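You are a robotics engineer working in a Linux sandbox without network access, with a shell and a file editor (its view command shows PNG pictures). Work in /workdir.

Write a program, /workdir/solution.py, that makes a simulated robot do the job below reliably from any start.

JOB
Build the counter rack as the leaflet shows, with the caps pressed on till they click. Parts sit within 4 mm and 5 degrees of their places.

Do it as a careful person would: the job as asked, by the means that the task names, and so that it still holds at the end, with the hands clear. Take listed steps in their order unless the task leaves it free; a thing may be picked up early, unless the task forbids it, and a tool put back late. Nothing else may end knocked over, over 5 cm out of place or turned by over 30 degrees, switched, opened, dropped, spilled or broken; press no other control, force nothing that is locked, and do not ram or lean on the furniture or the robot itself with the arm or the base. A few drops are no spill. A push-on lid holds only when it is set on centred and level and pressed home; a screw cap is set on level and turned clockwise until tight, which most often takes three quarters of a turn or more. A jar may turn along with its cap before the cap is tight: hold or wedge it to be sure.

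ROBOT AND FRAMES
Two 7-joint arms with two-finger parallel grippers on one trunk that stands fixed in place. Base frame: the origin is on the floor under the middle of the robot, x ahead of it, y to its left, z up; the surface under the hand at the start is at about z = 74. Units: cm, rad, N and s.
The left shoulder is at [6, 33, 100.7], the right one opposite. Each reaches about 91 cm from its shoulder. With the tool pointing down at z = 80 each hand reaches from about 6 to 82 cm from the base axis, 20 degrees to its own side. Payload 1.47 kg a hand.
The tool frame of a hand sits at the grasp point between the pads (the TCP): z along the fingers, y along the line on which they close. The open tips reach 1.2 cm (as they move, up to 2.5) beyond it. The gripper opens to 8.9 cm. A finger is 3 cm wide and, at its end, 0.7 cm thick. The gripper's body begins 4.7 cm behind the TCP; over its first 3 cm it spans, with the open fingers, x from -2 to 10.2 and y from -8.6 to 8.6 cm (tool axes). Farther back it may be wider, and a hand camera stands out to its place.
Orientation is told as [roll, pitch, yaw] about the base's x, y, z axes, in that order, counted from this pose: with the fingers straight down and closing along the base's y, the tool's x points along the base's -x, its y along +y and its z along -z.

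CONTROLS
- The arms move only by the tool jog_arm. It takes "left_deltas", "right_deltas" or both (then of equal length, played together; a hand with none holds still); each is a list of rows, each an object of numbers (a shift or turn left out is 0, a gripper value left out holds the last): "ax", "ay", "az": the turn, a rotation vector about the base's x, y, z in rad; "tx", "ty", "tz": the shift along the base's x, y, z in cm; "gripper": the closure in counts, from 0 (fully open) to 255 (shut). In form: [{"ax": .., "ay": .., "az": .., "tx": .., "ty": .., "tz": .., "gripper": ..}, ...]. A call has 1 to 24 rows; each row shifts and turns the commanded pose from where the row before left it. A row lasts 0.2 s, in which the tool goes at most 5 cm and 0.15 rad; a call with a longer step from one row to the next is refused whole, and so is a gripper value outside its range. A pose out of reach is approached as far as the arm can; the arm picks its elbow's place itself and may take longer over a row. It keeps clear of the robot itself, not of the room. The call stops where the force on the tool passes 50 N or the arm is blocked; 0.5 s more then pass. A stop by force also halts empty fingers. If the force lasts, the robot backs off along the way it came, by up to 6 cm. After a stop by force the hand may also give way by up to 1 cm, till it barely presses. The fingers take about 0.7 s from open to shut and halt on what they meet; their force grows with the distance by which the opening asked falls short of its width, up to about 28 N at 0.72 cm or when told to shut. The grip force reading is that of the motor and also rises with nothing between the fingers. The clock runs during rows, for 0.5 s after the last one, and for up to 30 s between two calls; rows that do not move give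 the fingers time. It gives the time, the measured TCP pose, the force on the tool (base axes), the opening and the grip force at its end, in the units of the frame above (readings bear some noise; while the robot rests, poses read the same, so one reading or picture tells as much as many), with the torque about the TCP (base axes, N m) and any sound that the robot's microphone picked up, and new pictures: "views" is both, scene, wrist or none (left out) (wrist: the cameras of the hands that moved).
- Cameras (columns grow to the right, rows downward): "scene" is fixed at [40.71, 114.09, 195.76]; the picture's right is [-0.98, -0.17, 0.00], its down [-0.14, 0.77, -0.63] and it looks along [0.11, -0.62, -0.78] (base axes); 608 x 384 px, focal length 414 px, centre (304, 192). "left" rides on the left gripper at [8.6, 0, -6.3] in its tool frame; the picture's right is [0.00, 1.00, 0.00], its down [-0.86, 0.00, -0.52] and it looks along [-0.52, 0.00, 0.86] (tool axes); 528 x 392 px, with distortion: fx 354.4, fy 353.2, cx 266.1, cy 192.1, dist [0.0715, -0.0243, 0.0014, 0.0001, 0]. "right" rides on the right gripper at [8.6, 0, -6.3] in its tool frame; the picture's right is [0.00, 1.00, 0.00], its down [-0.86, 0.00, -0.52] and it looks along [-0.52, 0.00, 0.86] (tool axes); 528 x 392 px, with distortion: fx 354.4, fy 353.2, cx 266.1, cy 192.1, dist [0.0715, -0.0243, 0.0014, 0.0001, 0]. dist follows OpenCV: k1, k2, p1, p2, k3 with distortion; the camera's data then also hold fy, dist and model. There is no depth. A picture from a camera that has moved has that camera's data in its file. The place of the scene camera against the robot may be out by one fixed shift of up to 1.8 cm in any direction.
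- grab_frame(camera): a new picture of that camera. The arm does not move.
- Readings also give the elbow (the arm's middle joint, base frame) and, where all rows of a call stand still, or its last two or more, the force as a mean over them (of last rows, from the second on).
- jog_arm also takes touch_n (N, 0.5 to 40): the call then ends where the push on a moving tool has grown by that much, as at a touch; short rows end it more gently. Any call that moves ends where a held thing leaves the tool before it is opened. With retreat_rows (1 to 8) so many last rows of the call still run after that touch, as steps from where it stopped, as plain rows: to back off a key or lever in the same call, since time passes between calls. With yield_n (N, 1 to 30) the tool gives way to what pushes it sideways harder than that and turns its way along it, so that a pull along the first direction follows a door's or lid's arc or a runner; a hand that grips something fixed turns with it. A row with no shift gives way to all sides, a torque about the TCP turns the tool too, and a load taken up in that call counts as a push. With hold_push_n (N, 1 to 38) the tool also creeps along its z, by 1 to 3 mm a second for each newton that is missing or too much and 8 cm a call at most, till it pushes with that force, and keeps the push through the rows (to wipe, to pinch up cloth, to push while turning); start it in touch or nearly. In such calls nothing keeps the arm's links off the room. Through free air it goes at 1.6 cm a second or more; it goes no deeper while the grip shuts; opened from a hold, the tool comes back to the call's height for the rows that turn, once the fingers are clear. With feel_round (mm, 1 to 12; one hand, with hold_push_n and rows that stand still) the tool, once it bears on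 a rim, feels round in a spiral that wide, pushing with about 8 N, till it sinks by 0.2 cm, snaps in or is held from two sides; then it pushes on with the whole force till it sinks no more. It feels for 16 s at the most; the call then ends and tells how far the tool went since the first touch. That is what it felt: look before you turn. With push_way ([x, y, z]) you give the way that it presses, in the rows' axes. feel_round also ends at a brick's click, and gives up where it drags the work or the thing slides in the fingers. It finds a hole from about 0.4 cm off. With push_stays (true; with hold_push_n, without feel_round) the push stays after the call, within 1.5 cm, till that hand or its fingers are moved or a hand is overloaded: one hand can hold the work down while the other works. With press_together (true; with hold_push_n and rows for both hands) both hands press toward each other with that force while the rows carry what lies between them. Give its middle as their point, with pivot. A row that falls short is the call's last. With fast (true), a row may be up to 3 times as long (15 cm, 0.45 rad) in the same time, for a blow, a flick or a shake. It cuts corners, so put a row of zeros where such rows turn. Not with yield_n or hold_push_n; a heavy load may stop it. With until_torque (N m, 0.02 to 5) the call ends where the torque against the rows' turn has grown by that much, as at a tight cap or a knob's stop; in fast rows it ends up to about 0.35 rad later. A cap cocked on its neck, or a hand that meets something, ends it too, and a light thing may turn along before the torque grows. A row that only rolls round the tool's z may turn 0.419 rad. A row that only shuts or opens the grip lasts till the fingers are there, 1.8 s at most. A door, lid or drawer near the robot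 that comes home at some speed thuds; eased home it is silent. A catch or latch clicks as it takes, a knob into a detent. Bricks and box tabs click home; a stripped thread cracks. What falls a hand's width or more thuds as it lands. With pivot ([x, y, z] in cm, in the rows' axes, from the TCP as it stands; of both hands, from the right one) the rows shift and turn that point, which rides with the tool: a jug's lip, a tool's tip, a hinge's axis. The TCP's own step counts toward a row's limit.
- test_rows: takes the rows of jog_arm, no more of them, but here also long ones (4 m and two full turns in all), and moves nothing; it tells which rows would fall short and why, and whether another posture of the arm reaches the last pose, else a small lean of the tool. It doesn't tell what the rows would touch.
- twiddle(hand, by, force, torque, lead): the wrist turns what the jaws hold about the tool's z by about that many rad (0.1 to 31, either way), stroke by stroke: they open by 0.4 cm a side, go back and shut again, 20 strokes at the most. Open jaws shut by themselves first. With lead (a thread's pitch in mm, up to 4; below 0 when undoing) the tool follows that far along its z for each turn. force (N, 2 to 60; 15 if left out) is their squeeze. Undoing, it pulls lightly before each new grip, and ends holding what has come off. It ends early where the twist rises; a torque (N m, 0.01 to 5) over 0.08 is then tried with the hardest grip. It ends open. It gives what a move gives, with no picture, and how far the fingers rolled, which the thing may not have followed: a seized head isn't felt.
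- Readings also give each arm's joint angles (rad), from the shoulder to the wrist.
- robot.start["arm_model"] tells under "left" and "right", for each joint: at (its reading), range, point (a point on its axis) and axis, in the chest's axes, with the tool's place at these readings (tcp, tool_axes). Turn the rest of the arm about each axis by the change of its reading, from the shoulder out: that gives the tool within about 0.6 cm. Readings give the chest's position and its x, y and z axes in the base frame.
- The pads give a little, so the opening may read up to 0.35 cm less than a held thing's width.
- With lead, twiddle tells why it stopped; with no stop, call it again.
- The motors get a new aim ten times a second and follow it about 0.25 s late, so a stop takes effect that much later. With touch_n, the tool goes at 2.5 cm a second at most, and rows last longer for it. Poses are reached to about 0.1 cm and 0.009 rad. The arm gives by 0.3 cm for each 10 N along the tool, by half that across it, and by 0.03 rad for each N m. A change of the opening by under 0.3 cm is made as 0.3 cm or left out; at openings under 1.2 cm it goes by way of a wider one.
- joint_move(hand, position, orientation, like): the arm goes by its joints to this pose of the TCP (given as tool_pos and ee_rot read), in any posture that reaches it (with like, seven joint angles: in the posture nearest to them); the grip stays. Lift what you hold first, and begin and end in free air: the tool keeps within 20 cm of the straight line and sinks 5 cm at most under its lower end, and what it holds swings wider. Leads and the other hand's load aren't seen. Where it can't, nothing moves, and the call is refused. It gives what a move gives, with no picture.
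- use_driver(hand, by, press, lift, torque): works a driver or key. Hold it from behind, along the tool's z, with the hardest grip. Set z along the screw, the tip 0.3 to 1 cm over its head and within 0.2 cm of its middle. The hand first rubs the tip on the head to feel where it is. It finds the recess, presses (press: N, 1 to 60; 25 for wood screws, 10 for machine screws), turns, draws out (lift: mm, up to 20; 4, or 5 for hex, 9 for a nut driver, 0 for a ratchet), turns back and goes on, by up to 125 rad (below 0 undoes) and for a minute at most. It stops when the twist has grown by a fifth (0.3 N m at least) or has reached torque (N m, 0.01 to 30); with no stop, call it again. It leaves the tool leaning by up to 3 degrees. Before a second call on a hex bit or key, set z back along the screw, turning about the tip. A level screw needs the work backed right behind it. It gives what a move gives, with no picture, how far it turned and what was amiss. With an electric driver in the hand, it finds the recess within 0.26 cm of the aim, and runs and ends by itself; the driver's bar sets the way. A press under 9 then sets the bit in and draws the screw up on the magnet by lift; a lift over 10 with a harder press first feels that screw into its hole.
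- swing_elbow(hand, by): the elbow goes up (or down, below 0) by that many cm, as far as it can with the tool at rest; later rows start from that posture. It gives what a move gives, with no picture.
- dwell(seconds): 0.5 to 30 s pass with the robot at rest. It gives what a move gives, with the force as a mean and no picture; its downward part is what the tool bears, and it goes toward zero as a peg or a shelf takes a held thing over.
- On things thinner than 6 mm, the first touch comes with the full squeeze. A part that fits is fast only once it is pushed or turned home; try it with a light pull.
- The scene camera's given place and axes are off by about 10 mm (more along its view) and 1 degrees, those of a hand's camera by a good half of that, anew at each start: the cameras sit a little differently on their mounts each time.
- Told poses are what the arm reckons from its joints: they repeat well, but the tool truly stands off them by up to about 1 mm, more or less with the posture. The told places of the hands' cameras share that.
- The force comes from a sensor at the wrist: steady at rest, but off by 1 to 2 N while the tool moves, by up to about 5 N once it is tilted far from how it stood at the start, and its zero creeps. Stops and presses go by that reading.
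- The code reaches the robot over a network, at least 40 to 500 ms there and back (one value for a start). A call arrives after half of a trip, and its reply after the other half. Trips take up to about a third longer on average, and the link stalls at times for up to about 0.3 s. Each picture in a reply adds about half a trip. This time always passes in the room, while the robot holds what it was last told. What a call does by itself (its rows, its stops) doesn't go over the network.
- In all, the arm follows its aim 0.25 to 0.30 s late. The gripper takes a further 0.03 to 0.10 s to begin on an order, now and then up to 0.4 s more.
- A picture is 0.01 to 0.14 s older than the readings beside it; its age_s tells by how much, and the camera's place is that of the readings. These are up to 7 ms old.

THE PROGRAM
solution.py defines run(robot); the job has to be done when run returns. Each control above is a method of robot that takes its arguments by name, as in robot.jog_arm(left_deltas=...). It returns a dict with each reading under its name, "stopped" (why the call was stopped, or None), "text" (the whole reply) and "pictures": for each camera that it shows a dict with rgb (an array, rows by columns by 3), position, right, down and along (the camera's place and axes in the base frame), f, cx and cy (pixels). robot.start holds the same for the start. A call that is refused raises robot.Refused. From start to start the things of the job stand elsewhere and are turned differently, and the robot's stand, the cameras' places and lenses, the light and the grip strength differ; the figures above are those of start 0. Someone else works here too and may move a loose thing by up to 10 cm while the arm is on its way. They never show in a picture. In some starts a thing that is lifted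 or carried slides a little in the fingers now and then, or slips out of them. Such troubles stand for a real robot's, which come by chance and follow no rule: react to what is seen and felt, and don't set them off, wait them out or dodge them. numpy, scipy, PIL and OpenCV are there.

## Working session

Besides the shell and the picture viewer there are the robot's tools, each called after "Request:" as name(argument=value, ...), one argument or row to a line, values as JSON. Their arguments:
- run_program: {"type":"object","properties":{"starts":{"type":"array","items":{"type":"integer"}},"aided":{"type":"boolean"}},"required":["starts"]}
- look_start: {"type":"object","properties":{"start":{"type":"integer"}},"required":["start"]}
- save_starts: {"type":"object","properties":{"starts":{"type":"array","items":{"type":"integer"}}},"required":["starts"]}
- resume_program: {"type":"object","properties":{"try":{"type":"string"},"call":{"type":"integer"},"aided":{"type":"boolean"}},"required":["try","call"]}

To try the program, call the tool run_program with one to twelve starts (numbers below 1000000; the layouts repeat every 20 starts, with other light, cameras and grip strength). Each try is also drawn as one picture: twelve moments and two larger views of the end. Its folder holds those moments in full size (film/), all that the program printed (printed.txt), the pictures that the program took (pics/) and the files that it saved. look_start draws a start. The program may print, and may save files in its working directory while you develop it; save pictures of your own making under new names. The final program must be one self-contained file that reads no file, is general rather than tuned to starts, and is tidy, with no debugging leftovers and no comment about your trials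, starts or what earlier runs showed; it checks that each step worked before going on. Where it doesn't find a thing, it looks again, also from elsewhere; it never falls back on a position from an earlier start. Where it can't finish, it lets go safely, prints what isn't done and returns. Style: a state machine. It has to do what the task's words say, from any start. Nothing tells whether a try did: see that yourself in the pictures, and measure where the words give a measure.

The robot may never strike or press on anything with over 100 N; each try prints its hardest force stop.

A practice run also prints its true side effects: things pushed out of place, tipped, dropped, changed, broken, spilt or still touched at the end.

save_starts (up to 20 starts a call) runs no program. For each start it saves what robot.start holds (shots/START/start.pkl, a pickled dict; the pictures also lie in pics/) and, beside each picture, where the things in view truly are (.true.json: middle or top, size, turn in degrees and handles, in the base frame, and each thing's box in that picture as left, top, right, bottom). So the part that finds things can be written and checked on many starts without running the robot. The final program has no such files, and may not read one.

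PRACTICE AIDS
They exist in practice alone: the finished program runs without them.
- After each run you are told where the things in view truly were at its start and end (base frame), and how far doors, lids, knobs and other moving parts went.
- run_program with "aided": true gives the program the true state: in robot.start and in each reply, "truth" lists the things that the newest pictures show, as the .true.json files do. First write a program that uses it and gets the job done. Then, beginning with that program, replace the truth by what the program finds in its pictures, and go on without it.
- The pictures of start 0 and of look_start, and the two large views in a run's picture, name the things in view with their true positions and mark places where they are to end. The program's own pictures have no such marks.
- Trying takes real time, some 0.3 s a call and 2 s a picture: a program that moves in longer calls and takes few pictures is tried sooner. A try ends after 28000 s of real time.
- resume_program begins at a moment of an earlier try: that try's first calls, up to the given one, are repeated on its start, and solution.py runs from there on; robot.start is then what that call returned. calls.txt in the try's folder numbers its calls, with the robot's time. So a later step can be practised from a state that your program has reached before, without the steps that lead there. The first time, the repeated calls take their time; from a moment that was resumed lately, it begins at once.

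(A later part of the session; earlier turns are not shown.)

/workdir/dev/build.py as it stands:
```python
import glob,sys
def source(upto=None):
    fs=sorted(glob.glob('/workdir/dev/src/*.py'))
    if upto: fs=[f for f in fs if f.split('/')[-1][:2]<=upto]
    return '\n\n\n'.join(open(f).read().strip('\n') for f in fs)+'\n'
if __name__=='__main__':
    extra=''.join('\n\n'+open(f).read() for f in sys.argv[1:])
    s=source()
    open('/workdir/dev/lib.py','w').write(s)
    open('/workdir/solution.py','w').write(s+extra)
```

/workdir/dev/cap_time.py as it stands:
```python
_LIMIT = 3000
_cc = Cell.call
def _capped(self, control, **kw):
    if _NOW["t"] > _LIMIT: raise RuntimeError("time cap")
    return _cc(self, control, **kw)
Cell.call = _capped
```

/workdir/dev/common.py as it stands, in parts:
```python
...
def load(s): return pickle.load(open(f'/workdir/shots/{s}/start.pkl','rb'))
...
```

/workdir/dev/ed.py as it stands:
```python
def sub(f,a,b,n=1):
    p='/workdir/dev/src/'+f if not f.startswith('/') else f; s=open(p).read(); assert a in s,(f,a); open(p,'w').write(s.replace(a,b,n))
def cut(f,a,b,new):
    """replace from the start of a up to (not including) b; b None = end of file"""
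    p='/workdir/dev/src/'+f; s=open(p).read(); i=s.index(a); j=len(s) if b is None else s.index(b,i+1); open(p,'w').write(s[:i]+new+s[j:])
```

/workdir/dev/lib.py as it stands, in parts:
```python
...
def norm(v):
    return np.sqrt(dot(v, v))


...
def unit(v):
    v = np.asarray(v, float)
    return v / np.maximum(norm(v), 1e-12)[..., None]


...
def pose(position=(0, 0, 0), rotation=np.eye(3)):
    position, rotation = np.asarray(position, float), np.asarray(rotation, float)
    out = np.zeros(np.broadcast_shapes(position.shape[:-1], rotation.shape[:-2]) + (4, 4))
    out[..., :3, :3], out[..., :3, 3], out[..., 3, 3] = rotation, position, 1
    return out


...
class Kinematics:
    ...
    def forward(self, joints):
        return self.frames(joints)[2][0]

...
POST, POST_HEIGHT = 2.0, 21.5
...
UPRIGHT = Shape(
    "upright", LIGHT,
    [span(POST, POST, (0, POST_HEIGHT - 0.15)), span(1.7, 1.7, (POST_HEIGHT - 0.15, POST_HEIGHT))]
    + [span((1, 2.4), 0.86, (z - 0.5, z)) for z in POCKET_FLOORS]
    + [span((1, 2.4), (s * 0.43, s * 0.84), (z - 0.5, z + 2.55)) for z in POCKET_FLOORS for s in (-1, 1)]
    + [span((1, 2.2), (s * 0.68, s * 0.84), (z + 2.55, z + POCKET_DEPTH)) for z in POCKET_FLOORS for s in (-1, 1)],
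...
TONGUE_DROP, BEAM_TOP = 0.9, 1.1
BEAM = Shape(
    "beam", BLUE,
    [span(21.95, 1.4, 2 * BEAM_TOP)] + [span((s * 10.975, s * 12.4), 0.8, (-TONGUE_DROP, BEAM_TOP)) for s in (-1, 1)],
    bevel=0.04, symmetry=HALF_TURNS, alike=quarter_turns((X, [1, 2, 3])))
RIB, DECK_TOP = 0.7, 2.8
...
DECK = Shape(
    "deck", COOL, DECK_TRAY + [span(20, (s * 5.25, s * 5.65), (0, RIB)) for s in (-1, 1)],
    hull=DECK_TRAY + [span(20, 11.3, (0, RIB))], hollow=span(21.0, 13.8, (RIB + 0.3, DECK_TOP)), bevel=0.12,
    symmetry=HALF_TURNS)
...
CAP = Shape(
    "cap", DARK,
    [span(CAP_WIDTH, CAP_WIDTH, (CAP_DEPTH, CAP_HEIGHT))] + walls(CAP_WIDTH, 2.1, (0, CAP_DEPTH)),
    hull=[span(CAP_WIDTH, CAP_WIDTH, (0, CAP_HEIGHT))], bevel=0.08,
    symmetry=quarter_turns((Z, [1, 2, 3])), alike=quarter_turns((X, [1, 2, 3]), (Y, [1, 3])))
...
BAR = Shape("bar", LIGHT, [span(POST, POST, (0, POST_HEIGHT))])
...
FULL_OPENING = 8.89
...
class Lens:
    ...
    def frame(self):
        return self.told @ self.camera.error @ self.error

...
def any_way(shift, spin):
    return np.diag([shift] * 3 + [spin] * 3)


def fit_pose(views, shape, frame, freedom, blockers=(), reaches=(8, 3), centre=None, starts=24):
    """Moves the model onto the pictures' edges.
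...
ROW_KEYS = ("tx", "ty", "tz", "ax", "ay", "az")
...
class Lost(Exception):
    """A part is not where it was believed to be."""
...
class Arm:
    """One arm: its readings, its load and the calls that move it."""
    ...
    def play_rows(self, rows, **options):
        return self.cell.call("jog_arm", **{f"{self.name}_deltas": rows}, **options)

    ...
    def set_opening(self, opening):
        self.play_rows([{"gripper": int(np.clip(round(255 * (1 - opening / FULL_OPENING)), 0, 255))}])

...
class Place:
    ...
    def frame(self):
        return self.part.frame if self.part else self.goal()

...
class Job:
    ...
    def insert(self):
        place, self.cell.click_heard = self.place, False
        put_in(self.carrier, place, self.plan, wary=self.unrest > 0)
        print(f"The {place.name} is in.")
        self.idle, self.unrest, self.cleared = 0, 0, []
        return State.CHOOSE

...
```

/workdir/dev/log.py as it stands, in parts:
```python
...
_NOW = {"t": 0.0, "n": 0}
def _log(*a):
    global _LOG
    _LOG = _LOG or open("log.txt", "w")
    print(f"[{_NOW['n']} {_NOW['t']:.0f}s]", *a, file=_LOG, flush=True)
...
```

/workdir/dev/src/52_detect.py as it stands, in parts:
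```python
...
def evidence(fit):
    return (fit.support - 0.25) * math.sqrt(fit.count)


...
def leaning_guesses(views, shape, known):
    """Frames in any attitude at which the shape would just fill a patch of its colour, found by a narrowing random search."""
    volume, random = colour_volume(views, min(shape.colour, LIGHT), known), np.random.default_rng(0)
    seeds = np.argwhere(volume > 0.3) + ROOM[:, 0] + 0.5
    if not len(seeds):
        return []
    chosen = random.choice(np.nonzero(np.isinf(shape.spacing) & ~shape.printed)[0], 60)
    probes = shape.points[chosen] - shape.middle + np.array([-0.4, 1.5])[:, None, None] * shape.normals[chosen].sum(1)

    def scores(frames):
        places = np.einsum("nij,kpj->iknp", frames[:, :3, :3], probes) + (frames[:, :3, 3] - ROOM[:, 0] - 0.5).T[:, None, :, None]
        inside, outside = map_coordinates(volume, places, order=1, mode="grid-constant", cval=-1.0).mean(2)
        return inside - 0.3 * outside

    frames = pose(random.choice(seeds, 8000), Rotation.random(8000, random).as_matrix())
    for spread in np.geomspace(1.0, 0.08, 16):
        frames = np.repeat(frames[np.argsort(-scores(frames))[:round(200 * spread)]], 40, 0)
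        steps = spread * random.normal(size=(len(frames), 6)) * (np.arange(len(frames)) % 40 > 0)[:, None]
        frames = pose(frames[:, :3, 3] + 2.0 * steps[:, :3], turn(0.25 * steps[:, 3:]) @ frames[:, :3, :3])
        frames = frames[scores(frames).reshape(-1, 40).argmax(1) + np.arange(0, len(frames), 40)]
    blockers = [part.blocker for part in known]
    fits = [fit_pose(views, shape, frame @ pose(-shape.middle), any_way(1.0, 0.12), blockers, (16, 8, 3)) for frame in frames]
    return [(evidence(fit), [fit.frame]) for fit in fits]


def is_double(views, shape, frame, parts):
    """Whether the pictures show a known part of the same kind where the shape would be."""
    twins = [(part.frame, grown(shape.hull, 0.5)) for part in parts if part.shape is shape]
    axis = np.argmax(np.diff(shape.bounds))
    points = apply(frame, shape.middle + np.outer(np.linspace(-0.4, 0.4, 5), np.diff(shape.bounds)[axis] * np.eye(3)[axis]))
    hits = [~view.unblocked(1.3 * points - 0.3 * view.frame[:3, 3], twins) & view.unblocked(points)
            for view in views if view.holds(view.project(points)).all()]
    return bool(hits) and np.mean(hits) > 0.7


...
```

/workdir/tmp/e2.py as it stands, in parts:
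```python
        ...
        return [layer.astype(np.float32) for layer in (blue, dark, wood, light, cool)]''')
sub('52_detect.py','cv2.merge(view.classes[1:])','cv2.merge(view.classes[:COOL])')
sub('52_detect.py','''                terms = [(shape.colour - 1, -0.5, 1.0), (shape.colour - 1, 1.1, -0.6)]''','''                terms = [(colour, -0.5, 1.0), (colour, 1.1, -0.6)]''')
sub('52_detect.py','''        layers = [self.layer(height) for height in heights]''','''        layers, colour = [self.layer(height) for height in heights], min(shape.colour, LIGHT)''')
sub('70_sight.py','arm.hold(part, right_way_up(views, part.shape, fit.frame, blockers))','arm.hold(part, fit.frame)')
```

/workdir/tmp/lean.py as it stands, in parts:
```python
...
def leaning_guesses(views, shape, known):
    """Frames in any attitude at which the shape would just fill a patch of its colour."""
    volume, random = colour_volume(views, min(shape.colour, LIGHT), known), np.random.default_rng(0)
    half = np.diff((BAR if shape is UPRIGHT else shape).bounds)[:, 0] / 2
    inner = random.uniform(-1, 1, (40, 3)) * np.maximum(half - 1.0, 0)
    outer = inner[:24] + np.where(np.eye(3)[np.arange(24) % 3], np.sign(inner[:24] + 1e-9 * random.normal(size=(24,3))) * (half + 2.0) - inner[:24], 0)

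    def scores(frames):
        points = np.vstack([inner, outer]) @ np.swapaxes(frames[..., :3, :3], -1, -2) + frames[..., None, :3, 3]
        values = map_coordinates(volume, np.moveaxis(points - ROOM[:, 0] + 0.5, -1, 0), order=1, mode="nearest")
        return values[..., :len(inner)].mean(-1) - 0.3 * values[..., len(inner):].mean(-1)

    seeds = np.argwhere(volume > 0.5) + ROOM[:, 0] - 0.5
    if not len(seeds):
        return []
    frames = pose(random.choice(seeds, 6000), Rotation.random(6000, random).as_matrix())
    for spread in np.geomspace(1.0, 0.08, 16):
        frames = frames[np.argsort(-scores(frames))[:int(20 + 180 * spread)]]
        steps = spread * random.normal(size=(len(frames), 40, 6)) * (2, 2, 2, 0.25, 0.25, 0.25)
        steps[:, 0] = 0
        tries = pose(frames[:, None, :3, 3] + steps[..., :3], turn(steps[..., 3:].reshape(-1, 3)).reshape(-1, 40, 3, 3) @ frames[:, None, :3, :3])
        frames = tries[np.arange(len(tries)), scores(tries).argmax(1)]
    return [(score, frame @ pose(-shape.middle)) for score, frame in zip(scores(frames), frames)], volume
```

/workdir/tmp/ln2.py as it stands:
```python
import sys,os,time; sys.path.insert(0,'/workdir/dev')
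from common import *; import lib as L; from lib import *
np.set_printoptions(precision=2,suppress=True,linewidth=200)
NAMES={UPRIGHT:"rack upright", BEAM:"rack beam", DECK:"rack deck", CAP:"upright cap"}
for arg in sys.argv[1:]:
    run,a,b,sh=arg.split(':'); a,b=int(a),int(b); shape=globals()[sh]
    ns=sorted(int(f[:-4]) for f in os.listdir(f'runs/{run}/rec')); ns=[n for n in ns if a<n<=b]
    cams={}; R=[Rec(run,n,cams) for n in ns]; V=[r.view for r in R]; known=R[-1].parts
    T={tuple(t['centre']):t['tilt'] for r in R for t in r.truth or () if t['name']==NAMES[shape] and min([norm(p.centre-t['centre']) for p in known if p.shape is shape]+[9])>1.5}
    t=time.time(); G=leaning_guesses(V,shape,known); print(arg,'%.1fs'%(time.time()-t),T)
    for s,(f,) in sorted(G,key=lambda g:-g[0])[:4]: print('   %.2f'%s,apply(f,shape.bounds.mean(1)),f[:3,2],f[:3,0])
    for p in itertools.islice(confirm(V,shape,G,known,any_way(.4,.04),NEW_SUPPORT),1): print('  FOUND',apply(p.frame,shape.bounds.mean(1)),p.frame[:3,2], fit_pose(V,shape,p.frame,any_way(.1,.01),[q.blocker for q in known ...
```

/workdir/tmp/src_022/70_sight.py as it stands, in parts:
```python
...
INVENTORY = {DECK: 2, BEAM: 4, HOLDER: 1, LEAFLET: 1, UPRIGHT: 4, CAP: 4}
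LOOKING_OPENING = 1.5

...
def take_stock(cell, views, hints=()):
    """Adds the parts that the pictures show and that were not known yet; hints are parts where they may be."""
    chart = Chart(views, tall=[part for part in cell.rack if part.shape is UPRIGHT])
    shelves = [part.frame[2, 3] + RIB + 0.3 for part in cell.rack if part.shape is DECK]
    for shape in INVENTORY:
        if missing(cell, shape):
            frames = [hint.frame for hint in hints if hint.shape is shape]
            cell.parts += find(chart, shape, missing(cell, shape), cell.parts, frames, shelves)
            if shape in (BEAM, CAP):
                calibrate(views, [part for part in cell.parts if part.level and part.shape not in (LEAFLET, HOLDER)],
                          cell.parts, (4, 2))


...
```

View /workdir/tmp/a.png

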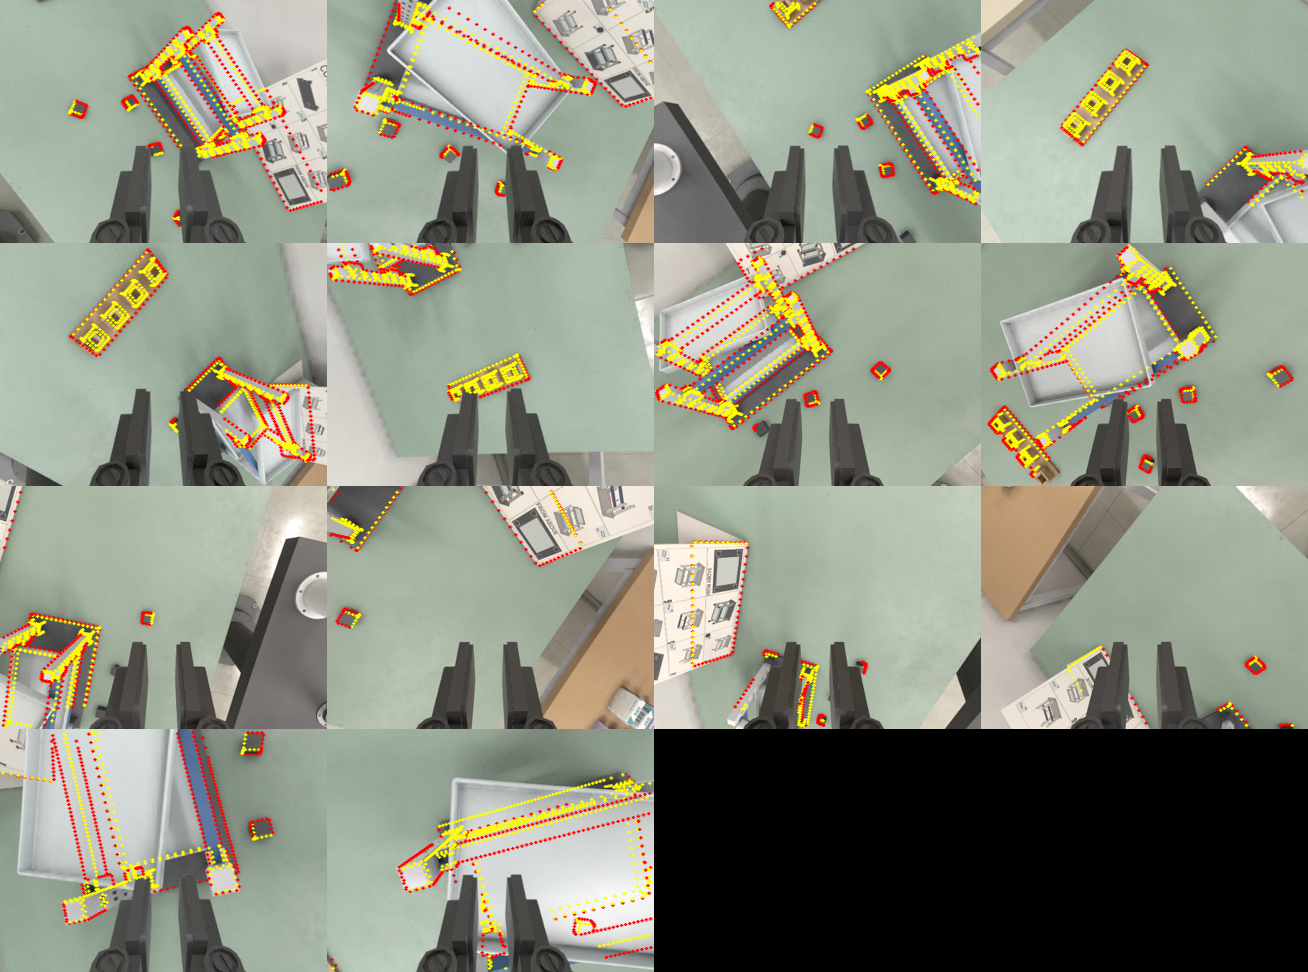

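```bash
cd /workdir; export OMP_NUM_THREADS=1 OPENBLAS_NUM_THREADS=1; python3 - <<'E'
import sys; sys.path.insert(0,'dev')
from ed import *
f='52_detect.py'
cut(f,'    chosen = random.choice(np.nonzero(np.isinf','    def scores','''    half, spots = np.diff((BAR if shape is UPRIGHT else shape).bounds)[:, 0] / 2, random.uniform(-1, 1, (60, 3))
    probes = np.array([spots * (half - 0.2), spots / np.abs(spots).max(1, keepdims=True) * (half + 1.5)])

''')
sub(f,'np.diff((BAR if shape is UPRIGHT else shape).bounds)','np.diff(shape.bounds)')
sub(f,'''    blockers = [part.blocker for part in known]
    fits = [fit_pose(views, shape, frame @ pose(-shape.middle), any_way(1.0, 0.12), blockers, (16, 8, 3)) for frame in frames]
    return [(evidence(fit), [fit.frame]) for fit in fits]''','''    blockers = [part.blocker for part in known]
    fits = [fit_pose(views, shape, frame @ pose(-shape.middle), any_way(1.5, 0.15), blockers, (24, 12, 6, 3)) for frame in frames]
    return [(evidence(fit), [fit.frame]) for fit in fits]''')
sub(f,'np.diff(shape.bounds)[:, 0] / 2, random','np.diff((BAR if shape is UPRIGHT else shape).bounds)[:, 0] / 2, random')
f='70_sight.py'
sub(f,'''    shelves = [part.frame[2, 3] + RIB + 0.3 for part in cell.rack if part.shape is DECK]
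''','''    shelves = {round(part.frame[2, 3] + ledge) for part in cell.rack for ledge in LEDGES.get(part.shape, ())}
''')
sub(f,'LOOKING_OPENING = 1.5','LEDGES = {UPRIGHT: [POST_HEIGHT], BEAM: [BEAM_TOP], DECK: [RIB + 0.3, DECK_TOP]}\nLOOKING_OPENING = 1.5')
E
python3 dev/build.py
python3 tmp/ln2.py 022_start41:550:586:DECK 022_start41:586:622:DECK 022_start41:622:660:DECK 022_start41:660:699:DECK 022_start41:699:747:DECK 022_start41:747:782:DECK 022_start33:146:179:UPRIGHT 022_start33:299:334:BEAM 021_start35:675:712:DECK
```

```text
022_start41:550:586:DECK 4.4s {(59.9, 18.4, 84.5): 73}
   5.59 [60.04 18.42 84.51] [0.29 0.91 0.29] [-0.09 -0.28  0.96]
   5.58 [60.04 18.42 84.51] [0.29 0.91 0.29] [-0.09 -0.28  0.96]
   5.58 [60.04 18.42 84.51] [0.29 0.91 0.29] [-0.09 -0.28  0.96]
   5.57 [60.04 18.42 84.51] [0.29 0.91 0.29] [-0.09 -0.28  0.96]
  FOUND [60.05 18.42 84.51] [0.29 0.91 0.29] (np.float64(0.47118852485933854), np.float64(638.2))
022_start41:586:622:DECK 5.1s {(59.9, 18.4, 84.5): 73}
   6.59 [60.   18.43 84.51] [0.3  0.91 0.29] [-0.09 -0.28  0.96]
   6.58 [60.   18.43 84.51] [0.3  0.91 0.29] [-0.09 -0.28  0.96]
   6.58 [60.   18.43 84.51] [0.3  0.91 0.29] [-0.09 -0.28  0.96]
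   6.58 [60.   18.43 84.51] [0.3  0.91 0.29] [-0.09 -0.28  0.96]
  FOUND [60.   18.43 84.51] [0.3  0.91 0.29] (np.float64(0.48554794093600906), np.float64(785.2))
022_start41:622:660:DECK 4.3s {(59.9, 18.4, 84.5): 73}
   5.16 [59.96 18.42 84.5 ] [0.29 0.91 0.29] [-0.09 -0.28  0.96]
   5.16 [59.96 18.42 84.49] [0.29 0.91 0.29] [-0.09 -0.28  0.96]
   5.16 [59.96 18.42 84.49] [0.29 0.91 0.29] [-0.09 -0.28  0.96]
   5.16 [59.96 18.42 84.5 ] [0.29 0.91 0.29] [-0.09 -0.28  0.96]
  FOUND [59.95 18.43 84.49] [0.29 0.91 0.29] (np.float64(0.45415396310017736), np.float64(654.4000000000001))
022_start41:660:699:DECK 5.1s {(59.9, 18.4, 84.5): 73}
   6.35 [59.99 18.43 84.49] [0.3  0.91 0.29] [-0.09 -0.28  0.96]
   6.35 [59.99 18.43 84.49] [0.3  0.91 0.29] [-0.09 -0.28  0.96]
   6.35 [59.99 18.43 84.49] [0.3  0.91 0.29] [-0.09 -0.28  0.96]
   6.35 [59.99 18.43 84.49] [0.3  0.91 0.29] [-0.09 -0.28  0.96]
  FOUND [59.99 18.43 84.49] [0.3  0.91 0.29] (np.float64(0.4708410804548074), np.float64(838.6000000000001))
022_start41:699:747:DECK 4.3s {(59.9, 18.4, 84.5): 73}
   5.78 [59.96 18.41 84.51] [0.29 0.91 0.29] [-0.09 -0.28  0.96]
   5.78 [59.96 18.41 84.51] [0.29 0.91 0.29] [-0.09 -0.28  0.96]
   5.78 [59.96 18.41 84.51] [0.29 0.91 0.29] [-0.09 -0.28  0.96]
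   5.77 [59.96 18.41 84.51] [0.29 0.91 0.29] [-0.09 -0.28  0.96]
  FOUND [59.96 18.41 84.51] [0.29 0.91 0.29] (np.float64(0.4809160204236099), np.float64(635.4000000000001))
022_start41:747:782:DECK 4.7s {(59.9, 18.4, 84.5): 73}
   6.42 [59.95 18.44 84.49] [0.3  0.91 0.29] [-0.09 -0.28  0.96]
   6.42 [59.95 18.44 84.49] [0.3  0.91 0.29] [-0.09 -0.28  0.96]
   6.42 [59.95 18.44 84.49] [0.3  0.91 0.29] [-0.09 -0.28  0.96]
   6.42 [59.95 18.44 84.49] [0.3  0.91 0.29] [-0.09 -0.28  0.96]
  FOUND [59.95 18.44 84.49] [0.3  0.91 0.29] (np.float64(0.4900283189738858), np.float64(718.8000000000001))
022_start33:146:179:UPRIGHT 3.4s {(77.0, -4.4, 76.0): 85}
   6.33 [78.07 -5.46 76.06] [-0.75 -0.65  0.09] [ 0.65 -0.76 -0.06]
   3.83 [77.54 -4.95 75.42] [-0.75 -0.66  0.08] [-0.1  -0.01 -1.  ]
   3.76 [77.54 -4.95 75.42] [-0.75 -0.66  0.08] [-0.1  -0.01 -1.  ]
   3.46 [77.59 -4.89 75.44] [ 0.75  0.66 -0.08] [-0.1  -0.   -0.99]
  FOUND [77.2  -4.37 76.15] [-0.75 -0.65  0.09] (np.float64(0.5974280195579968), np.float64(768.8000000000001))
022_start33:299:334:BEAM 3.4s {(57.9, -28.9, 76.1): 84}
   4.87 [ 58.02 -28.88  76.28] [-0.4  -0.49 -0.77] [-0.67  0.73 -0.11]
   4.85 [ 58.02 -28.88  76.28] [-0.4  -0.49 -0.77] [-0.67  0.73 -0.11]
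   4.78 [ 58.02 -28.88  76.23] [0.4  0.49 0.78] [-0.67  0.73 -0.12]
   4.44 [ 58.03 -28.87  76.22] [-0.37 -0.46 -0.8 ] [-0.67  0.73 -0.12]
  FOUND [ 58.03 -28.88  76.13] [ 0.74  0.66 -0.14] (np.float64(0.5524914053058478), np.float64(564.6000000000001))
021_start35:675:712:DECK 4.5s {(64.0, 25.2, 75.4): 0}
   8.40 [64.02 25.24 76.35] [-0.01 -0.02 -1.  ] [ 1.    0.02 -0.01]
   8.40 [64.02 25.24 76.34] [-0.01 -0.02 -1.  ] [ 1.    0.02 -0.01]
   8.40 [64.02 25.24 76.34] [-0.01 -0.02 -1.  ] [ 1.    0.02 -0.01]
   8.40 [64.02 25.24 76.34] [-0.01 -0.02 -1.  ] [ 1.    0.02 -0.01]
  FOUND [64.01 25.23 76.36] [-0.01 -0.02 -1.  ] (np.float64(0.5893021519976983), np.float64(669.2000000000002))
```

```bash
cd /workdir; cat > dev/drops.py <<'E'
_DROP = {UPRIGHT: 0.2, BEAM: 0.3, DECK: 0.6, CAP: 0.25}
_rng = []
_ms = Arm.move_straight
def _dropping(self, goal, longest):
    if not _rng: _rng.append(np.random.default_rng(int(abs(self.cell.robot.start["right_tool_pos"][0]) * 1000 + _tm.time()) % 100000))
    rng = _rng[0]
    if self.load and _NOW["t"] < _LIMIT - 900:
        end = self.kinematics.forward(goal)
        if rng.random() < _DROP[self.load.shape] * norm(end[:3, 3] - self.tool[:3, 3]) / 60:
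            _ms(self, self.joints + rng.uniform(0, .9) * (goal - self.joints), longest)
            way = end[:3, 3] - self.tool[:3, 3]; way = unit(way) * min(norm(way), 6) / 4
            row = dict(zip(ROW_KEYS, map(float, way))); part = self.load
            _log("DROP", part.shape.name, part.centre, part.frame[2, :3])
            self.load = None
            self.play_rows([row, dict(row, gripper=int(255 * (1 - (self.opening + 0.8) / FULL_OPENING))), row, row, {}, {}])
            self.set_opening(0.0)
            self.load = part
            raise Lost(part, "slipped out of the fingers (test)")
    return _ms(self, goal, longest)
Arm.move_straight = _dropping
_pr = print
def print(*a, **k):
    s = " ".join(map(str, a))
    if not s.endswith(("is in.", "has clicked.")): _pr(s)
E
sed -i 's/3000/3400/' dev/cap_time.py; python3 dev/build.py dev/log.py dev/cap_time.py dev/drops.py
```

```text
(no output)
```

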